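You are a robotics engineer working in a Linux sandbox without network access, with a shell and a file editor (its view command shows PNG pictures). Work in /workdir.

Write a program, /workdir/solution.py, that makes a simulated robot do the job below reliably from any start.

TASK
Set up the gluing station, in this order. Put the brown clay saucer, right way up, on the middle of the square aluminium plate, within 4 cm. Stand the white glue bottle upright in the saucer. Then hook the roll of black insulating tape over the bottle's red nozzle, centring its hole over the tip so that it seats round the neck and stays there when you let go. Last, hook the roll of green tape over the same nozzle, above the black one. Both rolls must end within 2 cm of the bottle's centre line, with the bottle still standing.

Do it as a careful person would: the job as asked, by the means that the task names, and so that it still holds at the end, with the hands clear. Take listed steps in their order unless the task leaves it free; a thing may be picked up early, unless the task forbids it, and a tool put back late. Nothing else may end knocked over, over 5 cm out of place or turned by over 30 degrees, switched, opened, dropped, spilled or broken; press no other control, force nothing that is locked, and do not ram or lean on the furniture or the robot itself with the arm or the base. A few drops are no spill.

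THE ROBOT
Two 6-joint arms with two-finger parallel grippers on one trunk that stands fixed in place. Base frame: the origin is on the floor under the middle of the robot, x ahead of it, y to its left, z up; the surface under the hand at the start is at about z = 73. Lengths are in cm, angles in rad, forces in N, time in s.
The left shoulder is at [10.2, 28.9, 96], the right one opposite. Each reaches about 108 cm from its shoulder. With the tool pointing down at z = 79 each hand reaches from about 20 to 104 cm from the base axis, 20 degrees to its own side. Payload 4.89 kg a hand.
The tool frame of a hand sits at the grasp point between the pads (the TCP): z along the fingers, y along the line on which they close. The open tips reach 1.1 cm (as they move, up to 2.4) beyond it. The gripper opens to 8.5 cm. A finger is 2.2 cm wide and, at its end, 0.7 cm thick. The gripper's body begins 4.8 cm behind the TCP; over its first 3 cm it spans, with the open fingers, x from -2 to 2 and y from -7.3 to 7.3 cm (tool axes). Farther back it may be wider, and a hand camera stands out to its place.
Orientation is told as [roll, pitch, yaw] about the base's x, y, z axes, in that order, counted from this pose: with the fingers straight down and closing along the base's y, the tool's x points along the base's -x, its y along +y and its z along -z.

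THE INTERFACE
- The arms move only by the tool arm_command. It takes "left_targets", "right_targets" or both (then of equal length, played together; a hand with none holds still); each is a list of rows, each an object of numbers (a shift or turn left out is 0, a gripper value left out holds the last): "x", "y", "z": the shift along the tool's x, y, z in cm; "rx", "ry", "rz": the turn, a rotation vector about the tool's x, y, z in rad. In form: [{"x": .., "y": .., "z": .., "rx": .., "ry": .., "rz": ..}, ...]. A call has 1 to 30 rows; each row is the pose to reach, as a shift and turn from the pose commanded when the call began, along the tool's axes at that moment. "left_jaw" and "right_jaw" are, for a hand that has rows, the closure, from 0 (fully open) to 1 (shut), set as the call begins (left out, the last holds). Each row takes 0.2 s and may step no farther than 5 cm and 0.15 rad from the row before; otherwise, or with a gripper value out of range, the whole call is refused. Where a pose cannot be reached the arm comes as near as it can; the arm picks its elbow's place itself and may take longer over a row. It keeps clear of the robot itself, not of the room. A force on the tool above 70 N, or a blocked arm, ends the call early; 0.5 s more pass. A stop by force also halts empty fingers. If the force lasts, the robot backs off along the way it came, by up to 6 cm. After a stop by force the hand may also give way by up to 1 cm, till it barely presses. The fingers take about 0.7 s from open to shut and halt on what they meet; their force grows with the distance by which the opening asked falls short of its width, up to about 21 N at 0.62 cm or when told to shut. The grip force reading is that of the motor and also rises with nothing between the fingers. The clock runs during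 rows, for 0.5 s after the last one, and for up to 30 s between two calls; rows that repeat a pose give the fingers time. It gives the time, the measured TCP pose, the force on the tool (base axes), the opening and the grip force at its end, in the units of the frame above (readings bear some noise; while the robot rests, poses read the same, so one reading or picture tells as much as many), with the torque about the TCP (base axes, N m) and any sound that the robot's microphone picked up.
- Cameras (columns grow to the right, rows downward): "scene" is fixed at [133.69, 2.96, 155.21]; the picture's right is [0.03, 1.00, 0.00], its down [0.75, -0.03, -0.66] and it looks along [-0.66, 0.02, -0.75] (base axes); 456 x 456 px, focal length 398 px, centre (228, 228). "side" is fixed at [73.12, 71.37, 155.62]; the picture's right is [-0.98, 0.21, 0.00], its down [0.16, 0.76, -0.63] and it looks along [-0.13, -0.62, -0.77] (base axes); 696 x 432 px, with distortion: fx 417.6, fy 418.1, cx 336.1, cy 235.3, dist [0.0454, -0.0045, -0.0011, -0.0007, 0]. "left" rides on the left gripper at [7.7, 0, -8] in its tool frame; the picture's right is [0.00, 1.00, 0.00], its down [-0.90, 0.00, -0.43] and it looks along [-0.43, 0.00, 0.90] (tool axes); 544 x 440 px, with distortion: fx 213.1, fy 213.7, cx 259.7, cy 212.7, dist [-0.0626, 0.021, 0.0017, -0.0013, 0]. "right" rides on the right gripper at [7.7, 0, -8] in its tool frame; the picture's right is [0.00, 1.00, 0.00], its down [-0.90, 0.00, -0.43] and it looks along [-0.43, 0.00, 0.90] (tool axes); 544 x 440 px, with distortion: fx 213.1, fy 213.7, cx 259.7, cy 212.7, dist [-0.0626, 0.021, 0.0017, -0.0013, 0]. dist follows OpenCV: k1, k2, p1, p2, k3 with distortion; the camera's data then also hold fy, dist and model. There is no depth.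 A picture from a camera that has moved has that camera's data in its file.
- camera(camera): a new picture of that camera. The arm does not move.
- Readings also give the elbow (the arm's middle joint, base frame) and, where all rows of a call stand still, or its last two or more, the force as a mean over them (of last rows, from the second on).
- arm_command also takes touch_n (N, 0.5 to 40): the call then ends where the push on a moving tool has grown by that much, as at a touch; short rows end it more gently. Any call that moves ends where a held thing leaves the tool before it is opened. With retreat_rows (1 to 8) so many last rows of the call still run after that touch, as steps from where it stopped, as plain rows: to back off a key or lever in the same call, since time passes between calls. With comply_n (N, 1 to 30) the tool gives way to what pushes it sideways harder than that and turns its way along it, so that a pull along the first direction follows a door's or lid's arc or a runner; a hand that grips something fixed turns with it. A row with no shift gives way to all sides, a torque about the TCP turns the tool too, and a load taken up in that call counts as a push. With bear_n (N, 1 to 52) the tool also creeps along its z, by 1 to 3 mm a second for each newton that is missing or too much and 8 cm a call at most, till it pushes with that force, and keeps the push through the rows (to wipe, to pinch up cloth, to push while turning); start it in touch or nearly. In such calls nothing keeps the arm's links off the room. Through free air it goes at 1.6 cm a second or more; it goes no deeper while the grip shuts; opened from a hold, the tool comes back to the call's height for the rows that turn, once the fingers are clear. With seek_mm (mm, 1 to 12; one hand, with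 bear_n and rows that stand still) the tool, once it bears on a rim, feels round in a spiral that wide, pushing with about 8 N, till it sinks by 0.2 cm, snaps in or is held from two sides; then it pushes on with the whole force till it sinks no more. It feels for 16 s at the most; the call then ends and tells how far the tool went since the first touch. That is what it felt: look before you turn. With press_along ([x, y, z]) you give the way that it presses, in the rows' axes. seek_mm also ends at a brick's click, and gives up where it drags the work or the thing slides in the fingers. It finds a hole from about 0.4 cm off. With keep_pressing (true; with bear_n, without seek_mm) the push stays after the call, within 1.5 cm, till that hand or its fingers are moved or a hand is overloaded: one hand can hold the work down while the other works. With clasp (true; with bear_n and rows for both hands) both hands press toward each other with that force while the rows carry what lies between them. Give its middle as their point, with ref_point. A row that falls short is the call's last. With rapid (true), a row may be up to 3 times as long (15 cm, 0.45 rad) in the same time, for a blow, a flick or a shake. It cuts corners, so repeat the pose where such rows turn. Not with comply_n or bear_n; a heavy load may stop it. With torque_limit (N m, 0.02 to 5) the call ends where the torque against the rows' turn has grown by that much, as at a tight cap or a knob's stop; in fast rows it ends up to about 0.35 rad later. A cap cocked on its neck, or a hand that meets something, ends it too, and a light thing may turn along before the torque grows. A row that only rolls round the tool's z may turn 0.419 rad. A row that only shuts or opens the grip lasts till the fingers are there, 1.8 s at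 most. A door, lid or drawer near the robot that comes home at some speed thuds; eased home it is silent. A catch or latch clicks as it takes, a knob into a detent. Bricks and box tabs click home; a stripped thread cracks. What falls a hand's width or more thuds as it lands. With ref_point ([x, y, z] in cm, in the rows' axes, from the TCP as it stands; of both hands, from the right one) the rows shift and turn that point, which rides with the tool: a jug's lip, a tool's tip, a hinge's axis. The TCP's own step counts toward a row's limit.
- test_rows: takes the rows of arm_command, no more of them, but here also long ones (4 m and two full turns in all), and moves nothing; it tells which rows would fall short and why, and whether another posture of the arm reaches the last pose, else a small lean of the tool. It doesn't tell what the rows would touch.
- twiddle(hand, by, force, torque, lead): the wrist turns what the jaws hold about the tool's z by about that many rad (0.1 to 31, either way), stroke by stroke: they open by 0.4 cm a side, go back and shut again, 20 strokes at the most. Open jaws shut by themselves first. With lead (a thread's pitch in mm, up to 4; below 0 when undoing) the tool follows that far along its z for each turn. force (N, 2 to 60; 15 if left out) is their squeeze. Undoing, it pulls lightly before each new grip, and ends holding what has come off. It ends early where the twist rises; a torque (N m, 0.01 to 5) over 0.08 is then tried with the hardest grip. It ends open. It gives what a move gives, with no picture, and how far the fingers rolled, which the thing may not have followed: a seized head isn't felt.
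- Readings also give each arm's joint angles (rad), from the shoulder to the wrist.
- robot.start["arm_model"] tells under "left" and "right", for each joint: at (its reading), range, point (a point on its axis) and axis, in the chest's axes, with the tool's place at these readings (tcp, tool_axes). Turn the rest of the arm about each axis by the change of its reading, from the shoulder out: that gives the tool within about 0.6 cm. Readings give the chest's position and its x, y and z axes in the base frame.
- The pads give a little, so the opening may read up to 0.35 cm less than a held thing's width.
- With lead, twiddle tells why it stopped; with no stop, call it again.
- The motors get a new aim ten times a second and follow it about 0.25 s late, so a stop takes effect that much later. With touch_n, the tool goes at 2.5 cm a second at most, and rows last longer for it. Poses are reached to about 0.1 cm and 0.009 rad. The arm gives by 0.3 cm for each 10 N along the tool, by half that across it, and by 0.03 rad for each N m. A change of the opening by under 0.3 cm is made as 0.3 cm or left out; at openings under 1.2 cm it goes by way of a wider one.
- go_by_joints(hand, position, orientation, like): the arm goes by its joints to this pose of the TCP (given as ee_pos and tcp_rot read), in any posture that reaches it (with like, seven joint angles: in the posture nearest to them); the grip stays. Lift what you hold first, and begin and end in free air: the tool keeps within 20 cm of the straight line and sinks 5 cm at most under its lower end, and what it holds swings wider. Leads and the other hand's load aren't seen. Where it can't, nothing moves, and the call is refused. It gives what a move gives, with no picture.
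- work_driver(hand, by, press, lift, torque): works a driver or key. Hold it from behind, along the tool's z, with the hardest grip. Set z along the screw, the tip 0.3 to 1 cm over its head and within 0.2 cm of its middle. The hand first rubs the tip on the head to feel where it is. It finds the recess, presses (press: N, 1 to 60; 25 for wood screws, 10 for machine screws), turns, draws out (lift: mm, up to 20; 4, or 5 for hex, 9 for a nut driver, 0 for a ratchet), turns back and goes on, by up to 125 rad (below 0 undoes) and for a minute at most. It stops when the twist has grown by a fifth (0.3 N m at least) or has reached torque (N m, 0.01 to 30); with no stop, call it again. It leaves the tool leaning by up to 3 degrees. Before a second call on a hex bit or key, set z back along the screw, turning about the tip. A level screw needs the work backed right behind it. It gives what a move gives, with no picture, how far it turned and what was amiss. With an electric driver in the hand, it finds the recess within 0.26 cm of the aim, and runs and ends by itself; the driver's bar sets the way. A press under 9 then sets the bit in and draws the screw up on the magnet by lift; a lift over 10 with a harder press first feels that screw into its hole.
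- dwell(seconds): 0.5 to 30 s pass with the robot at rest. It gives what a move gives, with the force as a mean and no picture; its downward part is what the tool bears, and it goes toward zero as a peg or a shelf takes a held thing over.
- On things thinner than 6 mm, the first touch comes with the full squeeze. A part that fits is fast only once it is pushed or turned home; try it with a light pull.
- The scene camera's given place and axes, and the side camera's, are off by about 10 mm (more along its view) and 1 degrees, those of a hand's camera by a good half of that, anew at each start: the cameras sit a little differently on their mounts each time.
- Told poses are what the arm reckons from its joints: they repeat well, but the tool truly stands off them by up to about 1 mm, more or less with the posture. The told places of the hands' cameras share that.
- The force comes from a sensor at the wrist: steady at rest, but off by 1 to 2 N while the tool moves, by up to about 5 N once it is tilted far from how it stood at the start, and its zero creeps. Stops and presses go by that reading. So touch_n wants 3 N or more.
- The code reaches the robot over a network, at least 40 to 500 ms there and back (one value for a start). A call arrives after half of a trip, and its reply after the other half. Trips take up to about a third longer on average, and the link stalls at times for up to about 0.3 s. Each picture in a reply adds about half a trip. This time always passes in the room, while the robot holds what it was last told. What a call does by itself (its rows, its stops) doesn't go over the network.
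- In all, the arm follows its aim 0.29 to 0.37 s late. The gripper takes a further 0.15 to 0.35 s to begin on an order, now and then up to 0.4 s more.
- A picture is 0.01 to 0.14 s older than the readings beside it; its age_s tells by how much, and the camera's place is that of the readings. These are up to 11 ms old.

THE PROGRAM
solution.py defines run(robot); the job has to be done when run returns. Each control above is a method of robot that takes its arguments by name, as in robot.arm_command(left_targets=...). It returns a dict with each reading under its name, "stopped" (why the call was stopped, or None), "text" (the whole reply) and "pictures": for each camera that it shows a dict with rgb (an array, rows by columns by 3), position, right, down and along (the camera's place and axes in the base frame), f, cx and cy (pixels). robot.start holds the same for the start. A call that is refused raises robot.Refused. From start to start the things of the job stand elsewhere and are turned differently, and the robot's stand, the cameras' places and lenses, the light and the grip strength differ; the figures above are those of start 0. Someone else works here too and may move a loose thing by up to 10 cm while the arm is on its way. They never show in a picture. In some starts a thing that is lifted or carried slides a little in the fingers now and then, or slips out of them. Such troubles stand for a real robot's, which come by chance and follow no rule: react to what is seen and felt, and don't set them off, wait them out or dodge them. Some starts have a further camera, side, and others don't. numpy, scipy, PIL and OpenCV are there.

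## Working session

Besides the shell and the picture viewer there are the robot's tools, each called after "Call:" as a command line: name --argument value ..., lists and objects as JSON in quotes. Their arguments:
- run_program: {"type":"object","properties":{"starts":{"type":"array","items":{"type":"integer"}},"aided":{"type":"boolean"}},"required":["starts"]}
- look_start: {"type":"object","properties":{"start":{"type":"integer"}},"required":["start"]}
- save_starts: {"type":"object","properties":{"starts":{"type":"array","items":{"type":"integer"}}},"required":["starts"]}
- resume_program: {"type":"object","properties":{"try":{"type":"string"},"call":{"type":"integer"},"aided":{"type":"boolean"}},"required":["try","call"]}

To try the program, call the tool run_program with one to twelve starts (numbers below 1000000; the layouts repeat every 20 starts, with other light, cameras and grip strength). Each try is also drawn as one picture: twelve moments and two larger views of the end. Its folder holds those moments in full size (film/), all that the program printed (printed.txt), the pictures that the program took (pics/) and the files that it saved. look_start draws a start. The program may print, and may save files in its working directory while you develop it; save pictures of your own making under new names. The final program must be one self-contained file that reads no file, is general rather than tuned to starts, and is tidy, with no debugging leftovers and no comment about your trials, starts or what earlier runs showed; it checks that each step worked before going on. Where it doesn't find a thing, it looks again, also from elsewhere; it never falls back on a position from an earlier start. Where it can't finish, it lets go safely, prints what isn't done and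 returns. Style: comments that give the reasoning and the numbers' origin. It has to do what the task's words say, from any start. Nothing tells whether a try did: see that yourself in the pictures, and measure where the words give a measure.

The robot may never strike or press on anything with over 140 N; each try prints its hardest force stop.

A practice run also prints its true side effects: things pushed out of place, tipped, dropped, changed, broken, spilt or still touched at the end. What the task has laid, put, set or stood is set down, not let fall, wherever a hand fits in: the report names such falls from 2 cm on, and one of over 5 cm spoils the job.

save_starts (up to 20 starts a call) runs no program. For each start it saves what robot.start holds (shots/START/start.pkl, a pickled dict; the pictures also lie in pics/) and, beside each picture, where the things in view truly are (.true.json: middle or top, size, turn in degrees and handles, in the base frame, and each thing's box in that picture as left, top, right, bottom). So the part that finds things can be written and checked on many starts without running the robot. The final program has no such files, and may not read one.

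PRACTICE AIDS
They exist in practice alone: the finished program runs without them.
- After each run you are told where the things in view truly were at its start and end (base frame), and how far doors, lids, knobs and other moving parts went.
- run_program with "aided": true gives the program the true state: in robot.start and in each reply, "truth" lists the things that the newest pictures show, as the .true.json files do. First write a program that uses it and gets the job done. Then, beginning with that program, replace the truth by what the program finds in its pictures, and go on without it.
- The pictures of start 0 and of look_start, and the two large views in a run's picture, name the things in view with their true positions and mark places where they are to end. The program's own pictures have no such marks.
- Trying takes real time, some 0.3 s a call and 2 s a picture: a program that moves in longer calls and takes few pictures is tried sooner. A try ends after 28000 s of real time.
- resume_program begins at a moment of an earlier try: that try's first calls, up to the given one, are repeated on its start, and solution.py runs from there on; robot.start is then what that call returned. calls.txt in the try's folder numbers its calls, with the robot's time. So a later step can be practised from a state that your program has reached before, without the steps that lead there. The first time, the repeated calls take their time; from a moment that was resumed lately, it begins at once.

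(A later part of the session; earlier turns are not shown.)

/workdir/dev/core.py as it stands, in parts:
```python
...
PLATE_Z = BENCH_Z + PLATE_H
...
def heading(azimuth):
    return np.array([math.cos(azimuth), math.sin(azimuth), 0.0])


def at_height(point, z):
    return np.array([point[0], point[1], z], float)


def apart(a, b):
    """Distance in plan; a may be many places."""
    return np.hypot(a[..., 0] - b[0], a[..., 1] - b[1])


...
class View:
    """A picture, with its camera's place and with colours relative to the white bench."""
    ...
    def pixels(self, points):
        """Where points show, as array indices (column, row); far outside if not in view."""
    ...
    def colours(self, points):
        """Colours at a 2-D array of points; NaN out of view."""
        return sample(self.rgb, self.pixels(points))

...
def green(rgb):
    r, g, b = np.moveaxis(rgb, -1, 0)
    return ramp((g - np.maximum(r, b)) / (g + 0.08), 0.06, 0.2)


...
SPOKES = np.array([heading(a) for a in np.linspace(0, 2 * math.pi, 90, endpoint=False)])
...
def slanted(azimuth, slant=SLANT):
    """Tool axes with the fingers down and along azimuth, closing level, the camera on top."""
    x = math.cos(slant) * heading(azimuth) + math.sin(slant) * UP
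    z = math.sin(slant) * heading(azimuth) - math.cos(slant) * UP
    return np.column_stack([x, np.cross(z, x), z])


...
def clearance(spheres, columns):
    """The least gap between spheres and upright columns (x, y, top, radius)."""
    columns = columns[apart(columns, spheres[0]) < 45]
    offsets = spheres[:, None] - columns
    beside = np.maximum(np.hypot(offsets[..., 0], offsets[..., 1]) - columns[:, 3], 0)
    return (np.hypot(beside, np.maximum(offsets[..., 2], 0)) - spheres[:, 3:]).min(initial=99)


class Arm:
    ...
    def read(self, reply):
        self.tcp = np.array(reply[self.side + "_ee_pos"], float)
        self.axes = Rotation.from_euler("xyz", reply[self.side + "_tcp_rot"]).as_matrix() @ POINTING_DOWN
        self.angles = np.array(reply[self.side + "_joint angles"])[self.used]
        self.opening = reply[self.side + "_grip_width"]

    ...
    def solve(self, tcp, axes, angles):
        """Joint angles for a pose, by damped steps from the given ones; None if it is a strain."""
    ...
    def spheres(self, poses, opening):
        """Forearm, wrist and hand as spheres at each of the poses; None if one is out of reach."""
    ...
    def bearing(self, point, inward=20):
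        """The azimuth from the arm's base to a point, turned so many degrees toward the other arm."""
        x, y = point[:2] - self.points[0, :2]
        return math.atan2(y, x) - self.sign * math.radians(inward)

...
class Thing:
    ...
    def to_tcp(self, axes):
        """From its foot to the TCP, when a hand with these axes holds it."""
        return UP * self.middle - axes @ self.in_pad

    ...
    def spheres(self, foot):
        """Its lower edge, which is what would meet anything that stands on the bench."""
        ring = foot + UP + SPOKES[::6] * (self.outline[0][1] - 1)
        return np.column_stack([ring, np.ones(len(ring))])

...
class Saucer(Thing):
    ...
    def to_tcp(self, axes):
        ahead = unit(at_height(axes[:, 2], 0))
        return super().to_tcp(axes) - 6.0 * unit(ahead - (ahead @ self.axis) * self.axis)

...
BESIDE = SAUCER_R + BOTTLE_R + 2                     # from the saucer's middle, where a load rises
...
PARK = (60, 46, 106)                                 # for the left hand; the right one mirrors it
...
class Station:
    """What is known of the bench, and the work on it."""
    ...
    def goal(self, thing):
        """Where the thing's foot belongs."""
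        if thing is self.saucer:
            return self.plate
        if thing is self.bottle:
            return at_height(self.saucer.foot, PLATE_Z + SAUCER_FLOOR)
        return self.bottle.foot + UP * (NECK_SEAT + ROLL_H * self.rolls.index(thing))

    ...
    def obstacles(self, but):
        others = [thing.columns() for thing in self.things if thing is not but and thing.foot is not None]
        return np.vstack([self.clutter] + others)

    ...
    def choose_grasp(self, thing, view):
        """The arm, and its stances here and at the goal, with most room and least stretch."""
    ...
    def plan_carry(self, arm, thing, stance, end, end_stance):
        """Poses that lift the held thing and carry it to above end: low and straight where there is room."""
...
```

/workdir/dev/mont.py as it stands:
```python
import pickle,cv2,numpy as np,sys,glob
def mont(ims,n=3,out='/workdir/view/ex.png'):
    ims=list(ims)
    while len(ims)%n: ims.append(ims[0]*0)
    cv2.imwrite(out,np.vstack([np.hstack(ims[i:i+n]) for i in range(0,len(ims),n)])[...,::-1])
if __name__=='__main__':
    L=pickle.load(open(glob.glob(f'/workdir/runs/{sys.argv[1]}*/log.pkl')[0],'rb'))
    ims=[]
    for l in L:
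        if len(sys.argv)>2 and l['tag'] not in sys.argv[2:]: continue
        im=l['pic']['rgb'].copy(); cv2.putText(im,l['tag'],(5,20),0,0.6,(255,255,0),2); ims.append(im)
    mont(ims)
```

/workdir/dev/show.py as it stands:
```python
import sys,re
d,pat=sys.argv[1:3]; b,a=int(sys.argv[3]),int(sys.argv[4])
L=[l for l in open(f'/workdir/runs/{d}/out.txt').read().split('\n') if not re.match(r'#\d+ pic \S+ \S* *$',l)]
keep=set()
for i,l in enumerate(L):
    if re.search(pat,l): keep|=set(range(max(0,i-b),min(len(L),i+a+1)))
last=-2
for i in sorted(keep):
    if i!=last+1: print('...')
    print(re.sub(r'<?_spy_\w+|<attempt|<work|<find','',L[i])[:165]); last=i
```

```bash
cd /workdir; cat > dev/t_plan.py <<'E'
import sys,glob,pickle,time
exec(open('/workdir/dev/core.py').read())
np.set_printoptions(precision=1,suppress=True,linewidth=200)
for d in sorted(sum((glob.glob(f'/workdir/runs/{a}*') for a in sys.argv[1:]),[])):
    D=pickle.load(open(d+'/log.pkl','rb'))
    class R: start=D['start']
    S=Station(R); S.plate,S.plate_yaw,S.clutter=D['plate'],D['plate_yaw'],D['clutter']
    T=D['start']['truth']+[t for l in D['log'][:6] for t in l['truth']]
    def get(n,f=lambda t:True): return next(at_height(t['centre'],73) for t in T if t['name']==n and f(t))
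    S.saucer.foot=get('clay saucer'); S.bottle.foot=get('glue bottle')
    rolls=np.unique(np.array([t['centre'] for t in T if t['name']=='insulating tape']),axis=0)
    v=View(D['start']['pictures']['scene']); rolls=sorted(rolls,key=lambda c:np.nan_to_num(green(v.colours(c+SPOKES[None]*2.6))).mean())
    S.rolls[0].foot,S.rolls[1].foot=at_height(rolls[0],73),at_height(rolls[-1],73)
    for a in S.arms:
        for az in (-50,-100): a.angles=a.solve(a.tcp,slanted(a.sign*math.radians(az),0),a.angles)
        p=np.array(PARK)*[1,a.sign,1.]; a.angles=a.solve(p,slanted(a.bearing(p)),a.angles)
    map_litter=lambda *a: np.zeros((0,4))
    o=[]
    for th in S.things:
        t0=time.time(); arm,st,en=S.choose_grasp(th,None); S.working=arm
        end=S.plate if th is S.saucer else at_height(S.goal(th),PLATE_Z)-BESIDE*heading(en[0])
        way=S.plan_carry(arm,th,st,end,en); P=np.array([p for p,_ in way])
        z=(way[0][0]-th.to_tcp(way[0][1]))[2]
        sp=arm.spheres(way,th.squeeze+1); cols=S.obstacles(th)
        o.append(f"{th.name[:3]} {arm.side[0]} z{z-73:.0f} L{np.linalg.norm(np.diff(P,axis=0),axis=1).sum():.0f} c{min(clearance(s,cols) for s in sp):.1f}/{min(clearance(th.spheres(p-th.to_tcp(a)),cols) for p,a in way):.1f} {time.time()-t0:.1f}s")
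        th.foot=S.goal(th)
    print(d[-11:],' | '.join(o),'tall',(S.clutter[:,2]>82).sum())
E
python3 dev/t_plan.py 010 008
```

```text
008_start20 sau l z4 L27 c2.4/10.1 0.3s | glu l z3 L32 c12.9/2.0 0.2s | bla l z3 L41 c4.5/2.3 0.2s | gre r z8 L23 c1.9/5.1 0.5s tall 701
008_start21 sau l z4 L24 c5.5/7.9 0.2s | glu l z3 L13 c12.9/2.0 0.2s | bla l z3 L29 c3.3/2.3 0.2s | gre r z3 L35 c2.2/2.3 0.2s tall 448
008_start22 sau l z4 L30 c6.2/4.7 0.2s | glu l z3 L14 c12.9/2.0 0.2s | bla l z3 L35 c4.5/2.3 0.2s | gre r z17 L29 c5.0/5.8 3.0s tall 779
008_start24 sau l z4 L21 c11.3/11.1 0.2s | glu l z3 L17 c12.9/2.0 0.2s | bla l z3 L27 c4.5/2.3 0.2s | gre r z3 L32 c1.5/2.3 0.3s tall 528
008_start25 sau l z4 L21 c11.0/6.4 0.2s | glu l z3 L37 c9.8/2.0 0.2s | bla l z3 L24 c4.5/2.3 0.2s | gre r z5 L31 c2.9/3.2 0.3s tall 475
008_start26 sau l z4 L21 c7.5/4.9 0.2s | glu l z3 L36 c12.9/2.0 0.2s | bla l z3 L35 c4.5/2.3 0.2s | gre r z12 L26 c0.8/5.8 2.3s tall 690
008_start27 sau l z4 L37 c10.3/7.3 0.2s | glu l z3 L39 c9.7/2.0 0.2s | bla l z3 L37 c4.5/2.3 0.2s | gre l z3 L18 c3.6/2.3 0.1s tall 585
008_start28 sau l z4 L26 c5.4/9.2 0.2s | glu l z3 L13 c12.9/2.0 0.2s | bla l z3 L30 c4.5/2.3 0.1s | gre r z12 L12 c1.0/5.8 1.3s tall 772
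008_start29 sau l z4 L28 c8.1/12.4 0.2s | glu l z3 L28 c12.9/2.0 0.2s | bla l z3 L46 c2.1/1.7 0.3s | gre r z12 L16 c1.7/5.8 1.0s tall 652
008_start30 sau l z4 L30 c11.1/8.7 0.2s | glu l z3 L35 c12.9/2.0 0.2s | bla l z3 L37 c4.5/2.3 0.2s | gre r z3 L20 c2.1/2.3 0.2s tall 485
008_start31 sau l z4 L32 c9.6/5.6 0.2s | glu l z3 L17 c12.9/2.0 0.2s | bla l z3 L26 c4.5/2.3 0.2s | gre r z12 L34 c1.7/5.8 2.2s tall 652
008_start32 sau l z4 L39 c7.7/6.9 0.2s | glu l z3 L18 c12.9/2.0 0.2s | bla l z3 L46 c2.6/1.5 0.2s | gre r z12 L30 c1.4/5.8 2.1s tall 696
010_start40 sau l z4 L24 c2.0/10.1 0.2s | glu l z3 L32 c12.9/2.0 0.2s | bla l z3 L41 c4.5/2.3 0.2s | gre r z12 L23 c1.9/5.8 1.3s tall 711
010_start41 sau l z4 L24 c5.4/8.3 0.2s | glu l z3 L13 c12.9/2.0 0.2s | bla l z3 L29 c3.3/2.3 0.2s | gre r z3 L34 c1.8/2.3 0.2s tall 482
010_start46 sau l z4 L21 c7.8/4.7 0.2s | glu l z3 L37 c12.9/2.0 0.2s | bla l z3 L36 c4.2/2.3 0.2s | gre r z17 L25 c5.4/5.8 2.4s tall 778
010_start47 sau l z4 L37 c10.2/7.3 0.2s | glu l z3 L40 c9.6/2.0 0.2s | bla l z3 L37 c3.3/2.3 0.2s | gre l z3 L18 c3.7/2.3 0.1s tall 676
010_start49 sau l z4 L27 c8.3/12.7 0.2s | glu l z3 L28 c12.9/2.0 0.2s | bla l z3 L46 c1.2/1.6 0.6s | gre r z8 L15 c1.0/5.1 0.7s tall 665
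010_start55 sau l z4 L30 c2.2/2.8 0.2s | glu l z3 L27 c12.9/2.0 0.2s | bla l z3 L42 c3.0/2.3 0.2s | gre r z5 L24 c2.0/3.2 0.3s tall 455
```

```bash
cd /workdir; cp dev/sol_dev.py solution.py; f(){ python3 dev/show.py "$@" | grep -v "let_go\|inspect<\|dwell"; }; f 010_start41 "FORCED..\(.glu|FORCED \(.glu" 0 75 | head -60; echo ======; f 010_start55 "FORCED \(.glu" 0 60 | head -50
```

```text
...
FORCED ('glu', 'way') 10 / 12 [84.84, 10.9, 90.88]
#87 t172.6 l bring n12 [84.84, 10.9, 90.88] w4.28 Fz-0.4 the held thing left the tool (fo glu(74.6, 10.9, 75.3)t98
#88 t179.6 l attempt n30 [84.88, 10.9, 81.91] w1.96 Fz0.7  
#89 t184.8 l attempt n30 [85.11, 10.88, 79.2] w1.96 Fz-0.3 stopped in row 19 (left hand): t 
The glue bottle: it slipped out of the fingers.
#93 t195.2 l travel<go_above<look_over n12 [85.43, 9.61, 98.37] w8.52 Fz0.3  
    watch glue bottle None
    fit_pose guess [70.  15.2 75. ] -> [70.97 14.81 73.79] [-0.82  0.56  0.11] tilt 83 score 0.42 time 0.2
#99 t205.6 l travel<go_above<look_over n8 [70.94, 14.78, 98.26] w8.52 Fz0.1  
    watch glue bottle None
    fit_pose guess [70.5 15.  75. ] -> [70.79 14.5  74.78] [-0.16  0.01  0.99] tilt 9 score 0.59 time 0.2
    choose left [-183.    0.  -45.   44.] bearing -23
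#105 t220.8 l travel<come_in n27 [70.66, 14.43, 86.96] w8.52 Fz0.2  
#106 t224.5 l come_in n5 [70.61, 14.47, 80.93] w8.52 Fz0.8  
#107 t227.5 l come_in n8 [70.58, 14.5, 76.32] w8.52 Fz-0.3  
#108 t230.4 l set_opening<grip<set_right n5 [70.58, 14.48, 76.44] w3.36 Fz3.6  glu(75.7, 11.6, 75.5)t100
#109 t234.9 l set_right n15 [85.78, 9.22, 91.51] w3.36 Fz-2.3  glu(90.6, 11.9, 89.2)t87
#110 t239.1 l raise_to<lower n16 [85.84, 9.18, 88.89] w3.36 Fz-2.3  glu(90.7, 11.9, 86.6)t87
#114 t250.2 l travel<go_above<look_over n16 [85.73, 9.07, 98.34] w8.52 Fz0.1  
    watch glue bottle None
    fit_pose guess [84.5  8.  77. ] -> [85.2   8.22 76.67] [-0.9  -0.44  0.05] tilt 87 score 0.8 time 0.2
    choose left [-163.  -15.  -45.   44.] bearing -23
#120 t264.1 l travel<come_in n24 [84.67, 8.08, 88.63] w8.52 Fz-0.1  
#121 t267.7 l come_in n4 [84.65, 8.06, 82.69] w8.52 Fz0.4  
#122 t270.7 l come_in n8 [84.66, 8.02, 78.09] w8.52 Fz-0.3  
#123 t273.5 l set_opening<stand_up<set_right n5 [84.65, 8.02, 78.13] w3.16 Fz-0.7  glu(89.9, 10.5, 76.4)t90
#124 t279.9 l stand_up<set_right n27 [98.67, 14.93, 90.21] w2.92 Fz13.6  glu(100.2, 15.2, 83.2)t12
#125 t282.2 l set_opening<grip<set_right n5 [98.7, 14.94, 90.21] w2.92 Fz14.8  
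#126 t289.3 l attempt n30 [98.72, 14.98, 90.22] w2.92 Fz0.3 stopped in row 3 (left hand): th 
The glue bottle: there is no way to carry it.
#130 t297.1 l stand_at<park<look_around n23 [98.34, 14.97, 93.41] w8.48 Fz-0.1  
#131 t298.3 l stand_at<look_around n22 [98.27, 15.08, 94.57] w8.48 Fz-0.2  
#133 t300.1 l stand_at<look_around n22 [98.01, 15.17, 95.77] w8.48 Fz-0.5  
#134 t303.1 r stand_at<look_around n10 [79.94, -21.89, 104.02] w8.52 Fz0.9  
#136 t306.7 r stand_at<look_around n10 [59.87, -45.99, 105.95] w8.52 Fz0.5  
#139 t310.4 l travel<go_above<look_over n24 [97.91, 15.2, 96.76] w8.48 Fz-0.4  
The glue bottle: the arm fell short.
#140 t315.8 l stand_at<park<look_around n22 [60.06, 46.08, 106.0] w8.48 Fz-0.3  
#141 t318.9 l stand_at<look_around n10 [79.99, 21.95, 103.95] w8.48 Fz-0.1  
#143 t322.5 l stand_at<look_around n10 [60.08, 46.11, 106.01] w8.48 Fz-0.3  
#144 t325.6 r stand_at<look_around n10 [80.05, -21.92, 103.99] w8.52 Fz0.8  
#146 t329.1 r stand_at<look_around n10 [60.01, -46.09, 106.05] w8.52 Fz0.7  
#149 t334.8 l travel<go_above<look_over n16 [108.91, 36.56, 98.09] w8.48 Fz-0.5  
    watch glue bottle None
    fit_pose guess [105.2  33.   75. ] -> [105.02  32.6   76.68] [ 0.28  0.95 -0.15] tilt 99 score 0.59 time 0.2
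#155 t345.5 l travel<go_above<look_over n9 [104.97, 32.55, 98.38] w8.48 Fz-0.8  
    watch glue bottle None
    fit_pose guess [105.2  33.8  77. ] -> [105.14  32.67  76.61] [ 0.22  0.98 -0.01] tilt 91 score 0.81 time 0.2
The glue bottle: it is out of reach.
#161 t356.2 l travel<go_above<look_over n8 [105.08, 32.65, 98.36] w8.48 Fz-0.4  
    watch glue bottle None
    fit_pose guess [105.5  33.2  75. ] -> [105.14  32.66  76.55] [ 0.22  0.97 -0.01] tilt 91 score 0.81 time 0.2
The glue bottle: it is out of reach.
#167 t367.2 l travel<go_above<look_over n9 [105.15, 32.71, 98.19] w8.48 Fz0.1  
    watch glue bottle None
======
...
FORCED ('glu', 'way') 12 / 18 [79.29, 15.19, 90.91]
#67 t147.1 l bring n18 [79.29, 15.19, 90.91] w4.27 Fz-1.2 the held thing left the tool (fo cla(94.5, 0.0, 75.5)t0 glu(87.9, 16.1, 76.2)t82
#68 t154.2 l attempt n30 [79.3, 15.17, 81.98] w1.97 Fz-0.5  
#69 t159.6 l attempt n30 [79.24, 15.22, 76.1] w1.97 Fz0.5 stopped in row 22 (left hand): t 
The glue bottle: it slipped out of the fingers.
#73 t170.1 l travel<go_above<look_over n12 [79.79, 15.35, 98.34] w8.47 Fz-3.7  
    watch glue bottle None
    fit_pose guess [84.5 21.  77. ] -> [84.14 20.6  77.55] [-0.85  0.01  0.53] tilt 58 score 0.53 time 0.2
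#79 t180.8 l travel<go_above<look_over n8 [84.14, 20.57, 98.33] w8.47 Fz-3.8  
    watch glue bottle None
    fit_pose guess [86.2 21.8 77. ] -> [87.32 22.72 77.88] [-0.98 -0.21  0.04] tilt 88 score 0.6 time 0.2
#85 t191.6 l travel<go_above<look_over n9 [87.42, 22.7, 98.24] w8.47 Fz-3.9  
    watch glue bottle None
    fit_pose guess [87.2 22.2 75. ] -> [87.22 22.52 74.68] [ 0.28 -0.26  0.92] tilt 22 score 0.57 time 0.2
    choose left [-23.   0. -45.  44.] bearing -13
#91 t204.0 l travel<come_in n12 [87.35, 22.35, 86.81] w8.47 Fz0.2  
#92 t207.6 l come_in n5 [87.43, 22.51, 80.78] w8.47 Fz0.5  
#93 t209.8 l come_in n8 [87.45, 22.47, 79.12] w8.47 Fz0.0 stopped in row 5 (left hand): th glu(89.1, 18.0, 75.5)t87
The glue bottle: the fingers met something on the way in.
#95 t215.3 l travel<go_above<look_over n13 [87.2, 22.5, 98.29] w8.47 Fz-3.9  
    watch glue bottle None
    fit_pose guess [87.  23.5 75. ] -> [86.92 23.83 77.62] [-0.9  -0.35  0.25] tilt 76 score 0.67 time 0.2
    choose left [-163.    0.  -45.   44.] bearing -13
#101 t229.5 l travel<come_in n24 [86.77, 23.74, 89.73] w8.47 Fz0.5  
#102 t233.2 l come_in n5 [86.69, 23.74, 83.67] w8.47 Fz0.2  
#103 t236.2 l come_in n8 [86.7, 23.81, 79.25] w8.47 Fz0.5  
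#104 t239.3 l set_opening<stand_up<set_right n5 [86.79, 23.79, 79.77] w2.83 Fz8.7  glu(88.7, 19.8, 75.5)t87
#105 t244.6 l stand_up<set_right n27 [96.12, 27.52, 86.83] w2.81 Fz0.6  
#106 t247.1 l set_opening<grip<set_right n5 [96.12, 27.52, 86.81] w1.99 Fz0.4  
The glue bottle: the grasp did not take.
#110 t255.1 l travel<go_above<look_over n26 [95.87, 27.53, 89.35] w8.52 Fz0.3  
The glue bottle: the arm fell short.
#111 t256.4 l travel<go_above<look_over n25 [95.74, 27.55, 90.39] w8.52 Fz0.0  
The glue bottle: the arm fell short.
#112 t257.7 l travel<go_above<look_over n25 [95.57, 27.65, 91.48] w8.52 Fz0.3  
The glue bottle: the arm fell short.
#113 t259.0 l travel<go_above<look_over n25 [95.41, 27.65, 92.64] w8.52 Fz0.2  
The glue bottle: the arm fell short.
#114 t260.3 l travel<go_above<look_over n25 [95.27, 27.67, 93.47] w8.52 Fz0.2  
The glue bottle: the arm fell short.
#115 t261.7 l travel<go_above<look_over n25 [95.15, 27.73, 94.67] w8.52 Fz0.0  
The glue bottle: the arm fell short.
Stopped, as the glue bottle defeats every try. Not in place: glue bottle, black roll, green roll
#116 t263.0 l stand_at<park n23 [94.92, 27.78, 95.77] w8.52 Fz0.3  
state [9.42107562e+01 1.59063236e-02 7.43000000e+01] 0.0 {'left': array([-2.19700636e-01, -9.10127278e-01, -6.23479294e-01,  1.10077965e-02,
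        6.13345093e-04,  9.44573602e-04]), 'right': array([ 0.61115676, -0.33851663, -0.74425541,  0.00171455,  0.00308   ,
```

```bash
cd /workdir; f(){ python3 dev/show.py "$@" | grep -v "let_go\|inspect<\|dwell\|watch\|travel"; }; f 010_start46 "FORCED \(.glu" 0 95 | head -50; echo ======; f 010_start49 "FORCED \(.glu" 0 60 | head -24; echo =====;  f 010_start47 "FORCED \(.sau" 0 75 | grep -v come_in;  f 010_start47 "FORCED \(.bla" 0 75 | grep -v stand_at
```

```text
...
FORCED ('glu', 'way') 21 / 24 [74.17, 8.04, 90.92]
#89 t189.9 l bring n24 [74.17, 8.04, 90.92] w4.28 Fz0.5 the held thing left the tool (fo glu(71.0, 9.5, 76.4)t90
#90 t196.9 l attempt n30 [74.24, 8.06, 81.99] w2.0 Fz1.4  
#91 t199.3 l attempt n30 [74.23, 8.05, 80.56] w1.96 Fz2.9 stopped in row 8 (left hand): th 
The glue bottle: it slipped out of the fingers.
    fit_pose guess [64.8  9.8 77. ] -> [65.95  9.61 76.59] [-1.    0.05  0.07] tilt 86 score 0.8 time 0.2
    fit_pose guess [65.   9.8 77. ] -> [65.8   9.53 76.41] [-0.17  0.15  0.97] tilt 13 score 0.59 time 0.2
    choose left [-219.    0.  -51.   44.] bearing -29
#108 t239.0 l come_in n5 [65.64, 9.63, 82.5] w8.53 Fz0.4  
#109 t242.0 l come_in n8 [65.64, 9.64, 78.02] w8.53 Fz0.3  
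#110 t244.8 l set_opening<grip<set_right n5 [65.63, 9.68, 78.06] w3.35 Fz0.3  glu(71.4, 8.3, 76.4)t90
#111 t248.9 l set_right n13 [76.64, 4.3, 91.79] w3.32 Fz-2.3  glu(80.3, 4.4, 85.8)t40
#112 t250.1 l raise_to<set_down n1 [76.61, 4.21, 91.73] w3.32 Fz-2.2  
#113 t253.7 l raise_to<lower n18 [76.67, 4.31, 89.92] w3.32 Fz-2.1 stopped in row 13 (left hand): t glu(80.3, 4.4, 83.9)t40
    fit_pose guess [69.2  8.5 75. ] -> [70.39  8.4  76.32] [-0.98  0.07  0.17] tilt 80 score 0.68 time 0.2
    fit_pose guess [69.5  8.5 77. ] -> [70.25  8.31 76.44] [-0.21  0.13  0.97] tilt 15 score 0.59 time 0.2
    choose left [-208.    0.  -51.   44.] bearing -28
#130 t296.6 l come_in n5 [70.06, 8.36, 82.49] w8.48 Fz0.0  
#131 t299.6 l come_in n8 [70.09, 8.46, 78.04] w8.48 Fz0.6  
#132 t302.4 l set_opening<grip<set_right n5 [70.09, 8.46, 78.09] w3.28 Fz1.0  glu(75.6, 7.4, 76.4)t90
#133 t305.1 l set_right n11 [72.54, 6.86, 91.98] w2.0 Fz0.4 stopped in row 7 (left hand): th glu(63.9, 10.4, 75.4)t99
The glue bottle: it slipped out of the fingers.
#143 t328.9 l stand_at<park<look_around n9 [59.96, 46.0, 105.98] w8.53 Fz1.4  
#144 t331.9 l stand_at<look_around n10 [79.98, 21.95, 103.91] w8.53 Fz0.4  
#146 t335.5 l stand_at<look_around n10 [60.06, 46.08, 105.96] w8.53 Fz1.0  
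#147 t338.5 r stand_at<look_around n10 [79.96, -21.92, 103.94] w8.53 Fz-0.8  
#149 t342.1 r stand_at<look_around n10 [60.02, -46.04, 106.09] w8.53 Fz-0.5  
    fit_pose guess [58.5 12.5 75. ] -> [59.17 12.28 74.62] [-0.26  0.11  0.96] tilt 17 score 0.62 time 0.2
    choose left [-199.    0.  -51.   44.] bearing -29
#159 t366.5 l come_in n5 [59.01, 12.37, 80.67] w8.53 Fz0.7  
#160 t369.5 l come_in n8 [59.04, 12.36, 76.2] w8.53 Fz0.7  
#161 t372.5 l set_opening<grip<set_right n5 [59.02, 12.34, 76.21] w3.0 Fz0.6  
#162 t377.7 l set_right n17 [76.68, 4.24, 91.96] w2.92 Fz-2.6  glu(77.0, 4.3, 85.4)t3
#163 t378.9 l raise_to<set_down n1 [76.68, 4.23, 91.68] w2.92 Fz-2.4  glu(77.0, 4.3, 85.1)t3
#164 t382.8 l raise_to<lower n18 [76.62, 4.23, 89.72] w2.92 Fz-2.1 stopped in row 15 (left hand): t glu(76.9, 4.3, 83.1)t2
    choose left [-48.  44. -51.  44.] bearing -28
#174 t402.6 l come_in n4 [76.82, 5.05, 93.78] w8.53 Fz-0.4  
#176 t406.2 l come_in n8 [76.78, 5.07, 89.27] w8.53 Fz0.3  
#178 t409.8 l set_opening<grip<bring n5 [76.78, 5.07, 89.29] w2.92 Fz0.2  
#179 t412.0 l bring n6 [75.9, 5.11, 90.88] w2.92 Fz-2.3  glu(76.4, 4.5, 84.7)t1
    still saucer [84.04 -5.19 74.3 ]
#181 t415.8 l put_bottle<bring n11 [83.38, -4.54, 92.81] w2.92 Fz-2.5  glu(83.9, -5.2, 86.6)t0
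#182 t417.2 l raise_to<set_down n2 [83.33, -4.52, 91.27] w2.92 Fz-2.5  glu(83.9, -5.2, 85.1)t0
#183 t420.6 l raise_to<lower n18 [83.35, -4.46, 89.77] w2.92 Fz-1.6 stopped in row 12 (left hand): t glu(83.9, -5.1, 83.6)t0
    still saucer [84.12 -5.18 74.3 ]
======
...
FORCED ('glu', 'way') 15 / 20 [78.61, 15.82, 90.95]
#66 t123.2 l bring n20 [78.61, 15.82, 90.95] w4.28 Fz-2.4 the held thing left the tool (fo glu(69.9, 14.2, 75.4)t99
#67 t129.2 l attempt n30 [78.63, 15.85, 84.31] w1.95 Fz-1.4 stopped in row 27 (left hand): t 
The glue bottle: it slipped out of the fingers.
    fit_pose guess [73.5  9.5 77. ] -> [73.5   8.99 76.69] [-0.48  0.41  0.78] tilt 39 score 0.61 time 0.2
    fit_pose guess [73.8  9.5 77. ] -> [73.54  8.87 76.41] [-0.65  0.27  0.71] tilt 44 score 0.55 time 0.2
    choose left [-206.    0.  -47.   44.] bearing -26
#84 t163.8 l come_in n5 [73.32, 9.01, 82.48] w8.47 Fz1.7  
#85 t166.4 l come_in n8 [73.47, 9.05, 78.96] w8.47 Fz0.0 stopped in row 8 (left hand): th glu(69.0, 13.8, 75.3)t98
The glue bottle: the fingers met something on the way in.
    fit_pose guess [72.2  8.5 77. ] -> [71.35  7.82 77.61] [0.79 0.5  0.36] tilt 69 score 0.61 time 0.2
    choose left [-148.    0.  -47.   44.] bearing -28
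#94 t189.1 l come_in n4 [71.2, 7.71, 83.69] w8.47 Fz0.9  
#95 t191.9 l come_in n8 [71.2, 7.72, 79.2] w8.47 Fz0.9  
#96 t194.5 l set_opening<stand_up<set_right n5 [71.05, 7.71, 79.41] w2.8 Fz7.7  glu(70.0, 15.2, 75.7)t96
#97 t200.7 l stand_up<set_right n27 [59.4, 0.24, 85.83] w2.75 Fz0.9  glu(70.4, 15.6, 75.3)t97
#98 t202.9 l set_opening<grip<set_right n5 [59.41, 0.24, 85.83] w1.95 Fz1.0  
The glue bottle: the grasp did not take.
    fit_pose guess [71.8  9.8 77. ] -> [71.37  9.26 77.38] [0.84 0.3  0.45] tilt 63 score 0.52 time 0.2
    fit_pose guess [72.   9.5 77. ] -> [71.05  9.58 78.02] [0.94 0.15 0.31] tilt 72 score 0.66 time 0.2
    choose left [-166.    0.  -47.   44.] bearing -26
#115 t237.1 l come_in n5 [70.9, 9.5, 84.18] w8.47 Fz1.1  
#116 t239.9 l come_in n8 [70.84, 9.48, 79.6] w8.47 Fz0.5  
=====
...
FORCED ('sau', 'way') 9 / 20 [74.57, 8.7, 80.04]
#27 t54.1 l bring n20 [74.57, 8.7, 80.04] w2.31 Fz1.8 the held thing left the tool (fo cla(78.4, 9.9, 75.5)t0
#28 t57.3 l attempt n24 [74.6, 8.73, 77.03] w0.0 Fz2.6 stopped in row 12 (left hand): t 
The saucer: it slipped out of the fingers.
    fit_pose guess [77.8 10.5 75. ] -> [77.82 10.28 75.74] [-0.03  0.03  1.  ] tilt 2 score 0.9 time 0.1
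    choose left [ -4.  35. -29.  35.] bearing -24
The saucer: it has been moved.
    fit_pose guess [78.   9.8 75. ] -> [77.8  10.32 75.66] [-0. -0.  1.] tilt 0 score 0.9 time 0.1
    choose left [ -4.  35. -29.  35.] bearing -24
The saucer: it has been moved.
    fit_pose guess [78.   9.8 75. ] -> [77.8  10.22 75.7 ] [-0.04 -0.04  1.  ] tilt 3 score 0.89 time 0.1
    choose left [ -4.  35. -29.  35.] bearing -24
The saucer: it has been moved.
    fit_pose guess [78. 10. 75.] -> [77.84 10.27 75.61] [0.01 0.02 1.  ] tilt 1 score 0.9 time 0.1
    choose left [-44.  35. -29.  35.] bearing -24
The saucer: it has been moved.
    fit_pose guess [78. 10. 75.] -> [77.82 10.26 75.71] [-0.06 -0.02  1.  ] tilt 4 score 0.9 time 0.1
    choose left [-44.  35. -29.  35.] bearing -24
...
FORCED ('bla', 'hook') 4 / 9 [88.43, -4.57, 96.52]
#196 t356.8 l hook<bring n9 [88.43, -4.57, 96.52] w7.47 Fz1.8 the held thing left the tool (fo ins(81.3, 3.6, 77.4)t90
#197 t362.5 l bring n21 [72.91, 41.27, 97.76] w5.16 Fz1.4  
The black roll: it slipped out of the fingers.
    fit_pose guess [59.5 41.5 81. ] -> [58.   40.89 79.95] [ 0.28 -0.71  0.64] tilt 50 score 0.14 time 0.2
    fit_pose guess [88.8 -5.  79. ] -> [87.18 -4.63 76.  ] [ 0.68 -0.49  0.55] tilt 56 score 0.27 time 0.2
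    fit_pose guess [88.8  0.8 89. ] -> [87.11  1.57 87.06] [-0.84  0.53 -0.12] tilt 97 score 0.2 time 0.2
    fit_pose guess [81.8  3.8 77. ] -> [81.51  3.61 77.61] [0.48 0.88 0.03] tilt 89 score 0.49 time 0.2
    fit_pose guess [69.8  0.2 93. ] -> [69.6  -0.66 92.3 ] [-0.8   0.57 -0.22] tilt 103 score 0.24 time 0.2
    fit_pose guess [73.2 -8.5 91. ] -> [73.16 -8.41 91.71] [0.91 0.14 0.38] tilt 68 score 0.22 time 0.3
    fit_pose guess [79.2  1.  83. ] -> [80.98  2.85 77.96] [ 0.06 -0.95  0.3 ] tilt 73 score 0.4 time 0.2
    fit_pose guess [90.5 -6.  77. ] -> [88.92 -9.07 75.69] [ 0.94 -0.34 -0.06] tilt 93 score 0.19 time 0.2
    fit_pose guess [ 85.5 -10.   93. ] -> [85.95 -9.67 90.94] [-0.88 -0.47  0.05] tilt 87 score 0.19 time 0.2
    fit_pose guess [76.8  2.5 83. ] -> [80.19  2.92 80.27] [0.15 0.7  0.7 ] tilt 46 score 0.33 time 0.2
```

```bash
cd /workdir; cat > dev/t_insp.py <<'E'
import sys,glob,pickle,time
exec(open('/workdir/dev/core.py').read())
from mont import mont
np.set_printoptions(precision=2,suppress=True,linewidth=200)
def triples(prefixes):
    for d in sorted(sum((glob.glob(f'/workdir/runs/{a}*') for a in prefixes),[])):
        D=pickle.load(open(d+'/log.pkl','rb')); L=D['log']; txt=open(d+'/out.txt').read().split('\n')
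        for i,l in enumerate(L):
            if l['who'].startswith('inspect') and not L[i-1]['who'].startswith('inspect'):
                k=next(j for j,s in enumerate(txt) if s.startswith(f"#{l['n']} "))
                name=next(s for s in txt[k::-1] if s.startswith('    watch')).split()[1]
                views=[View(x['pic'],D['mounts'][x['cam']]) for x in L[i-1:i+2]]
                kind={'saucer':'clay saucer','glue':'glue bottle'}.get(name,'insulating tape')
                T=[t for x in L[i-1:i+2] for t in x['truth'] if t['name']==kind]
                if kind=='insulating tape': T=[t for t in T if (np.nan_to_num(green(views[0].colours(np.array(t['centre'])+SPOKES[None]*np.array([1.,2,2.7])[:,None,None]))).mean()>.08)==(name=='green')] or T
                t=min(T,key=lambda t:apart(np.array(t['centre']),views[0].tcp)) if T else None
                yield d[-11:],l['n'],name,views,t,D,[x['pic']['rgb'] for x in L[i-1:i+2]]
if __name__=='__main__':
    ims=[]
    for d,n,name,views,t,D,P in triples(sys.argv[1:]):
        if (d[-2:],n) in (('47',203),): pass
        if t and t['tilt']>20 and apart(np.array(t['centre']),views[0].tcp)<8:
            print(d,n,name,t['centre'],t['tilt'],t['yaw'])
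            row=[]
            for v,p in zip(views,P):
                c=v.pixels(np.array(t['centre'])).round().astype(int); p=np.pad(p,((70,70),(70,70),(0,0)))
                row.append(cv2.resize(p[c[1]:c[1]+140,c[0]:c[0]+140],(210,210)))
            ims.append((d,name,np.hstack(row)))
    seen={}
    for d,name,im in ims: seen.setdefault((d,name),im)
    mont(list(seen.values())[:10],2)
E
cd dev; python3 t_insp.py 010
```

```text
010_start40 136 black [83.4, 8.6, 76.3] 22 76.0
010_start40 280 green [83.7, -5.3, 76.8] 36 149.0
010_start40 286 green [83.7, -5.3, 76.8] 36 149.0
010_start41 102 glue [74.6, 10.9, 75.3] 98 -132.0
010_start41 117 glue [89.5, 10.9, 76.4] 90 -62.0
010_start41 158 glue [103.9, 27.8, 76.2] 90 164.0
010_start41 164 glue [103.9, 27.8, 76.2] 90 164.0
010_start41 170 glue [103.9, 27.8, 76.2] 90 164.0
010_start41 176 glue [103.9, 27.8, 76.2] 90 164.0
010_start41 182 glue [103.9, 27.8, 76.2] 90 164.0
010_start46 98 glue [71.0, 9.5, 76.4] 90 -93.0
010_start46 104 glue [71.0, 9.5, 76.4] 90 -93.0
010_start46 120 glue [75.4, 8.0, 76.4] 90 -96.0
010_start46 126 glue [75.4, 8.0, 76.4] 90 -96.0
010_start46 155 glue [63.9, 10.4, 75.4] 99 -112.0
010_start47 142 glue [80.5, 16.0, 75.1] 90 -90.0
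010_start47 148 glue [80.5, 16.0, 75.1] 90 -90.0
010_start47 218 black [81.3, 3.6, 77.4] 90 -26.0
010_start47 239 black [81.3, 3.6, 77.4] 90 -26.0
010_start47 245 black [81.3, 3.6, 77.4] 90 -26.0
010_start47 272 black [81.3, 3.6, 77.4] 90 -26.0
010_start47 299 black [81.3, 3.6, 77.4] 90 -26.0
010_start47 305 black [81.3, 3.6, 77.4] 90 -26.0
010_start49 80 glue [69.9, 14.2, 75.4] 99 55.0
010_start49 90 glue [69.0, 13.8, 75.3] 98 48.0
010_start49 111 glue [70.4, 15.6, 75.3] 97 32.0
010_start49 132 glue [71.1, 15.4, 75.3] 97 26.0
010_start49 154 glue [72.3, 15.2, 75.2] 90 0.0
010_start49 169 glue [70.5, 13.7, 75.1] 90 1.0
010_start49 191 glue [70.5, 11.6, 75.1] 90 1.0
010_start49 212 glue [67.9, 10.1, 75.1] 90 2.0
010_start55 82 glue [88.3, 16.5, 76.2] 83 -149.0
010_start55 88 glue [88.3, 16.5, 76.2] 83 -149.0
010_start55 98 glue [89.1, 18.0, 75.5] 87 -139.0
```

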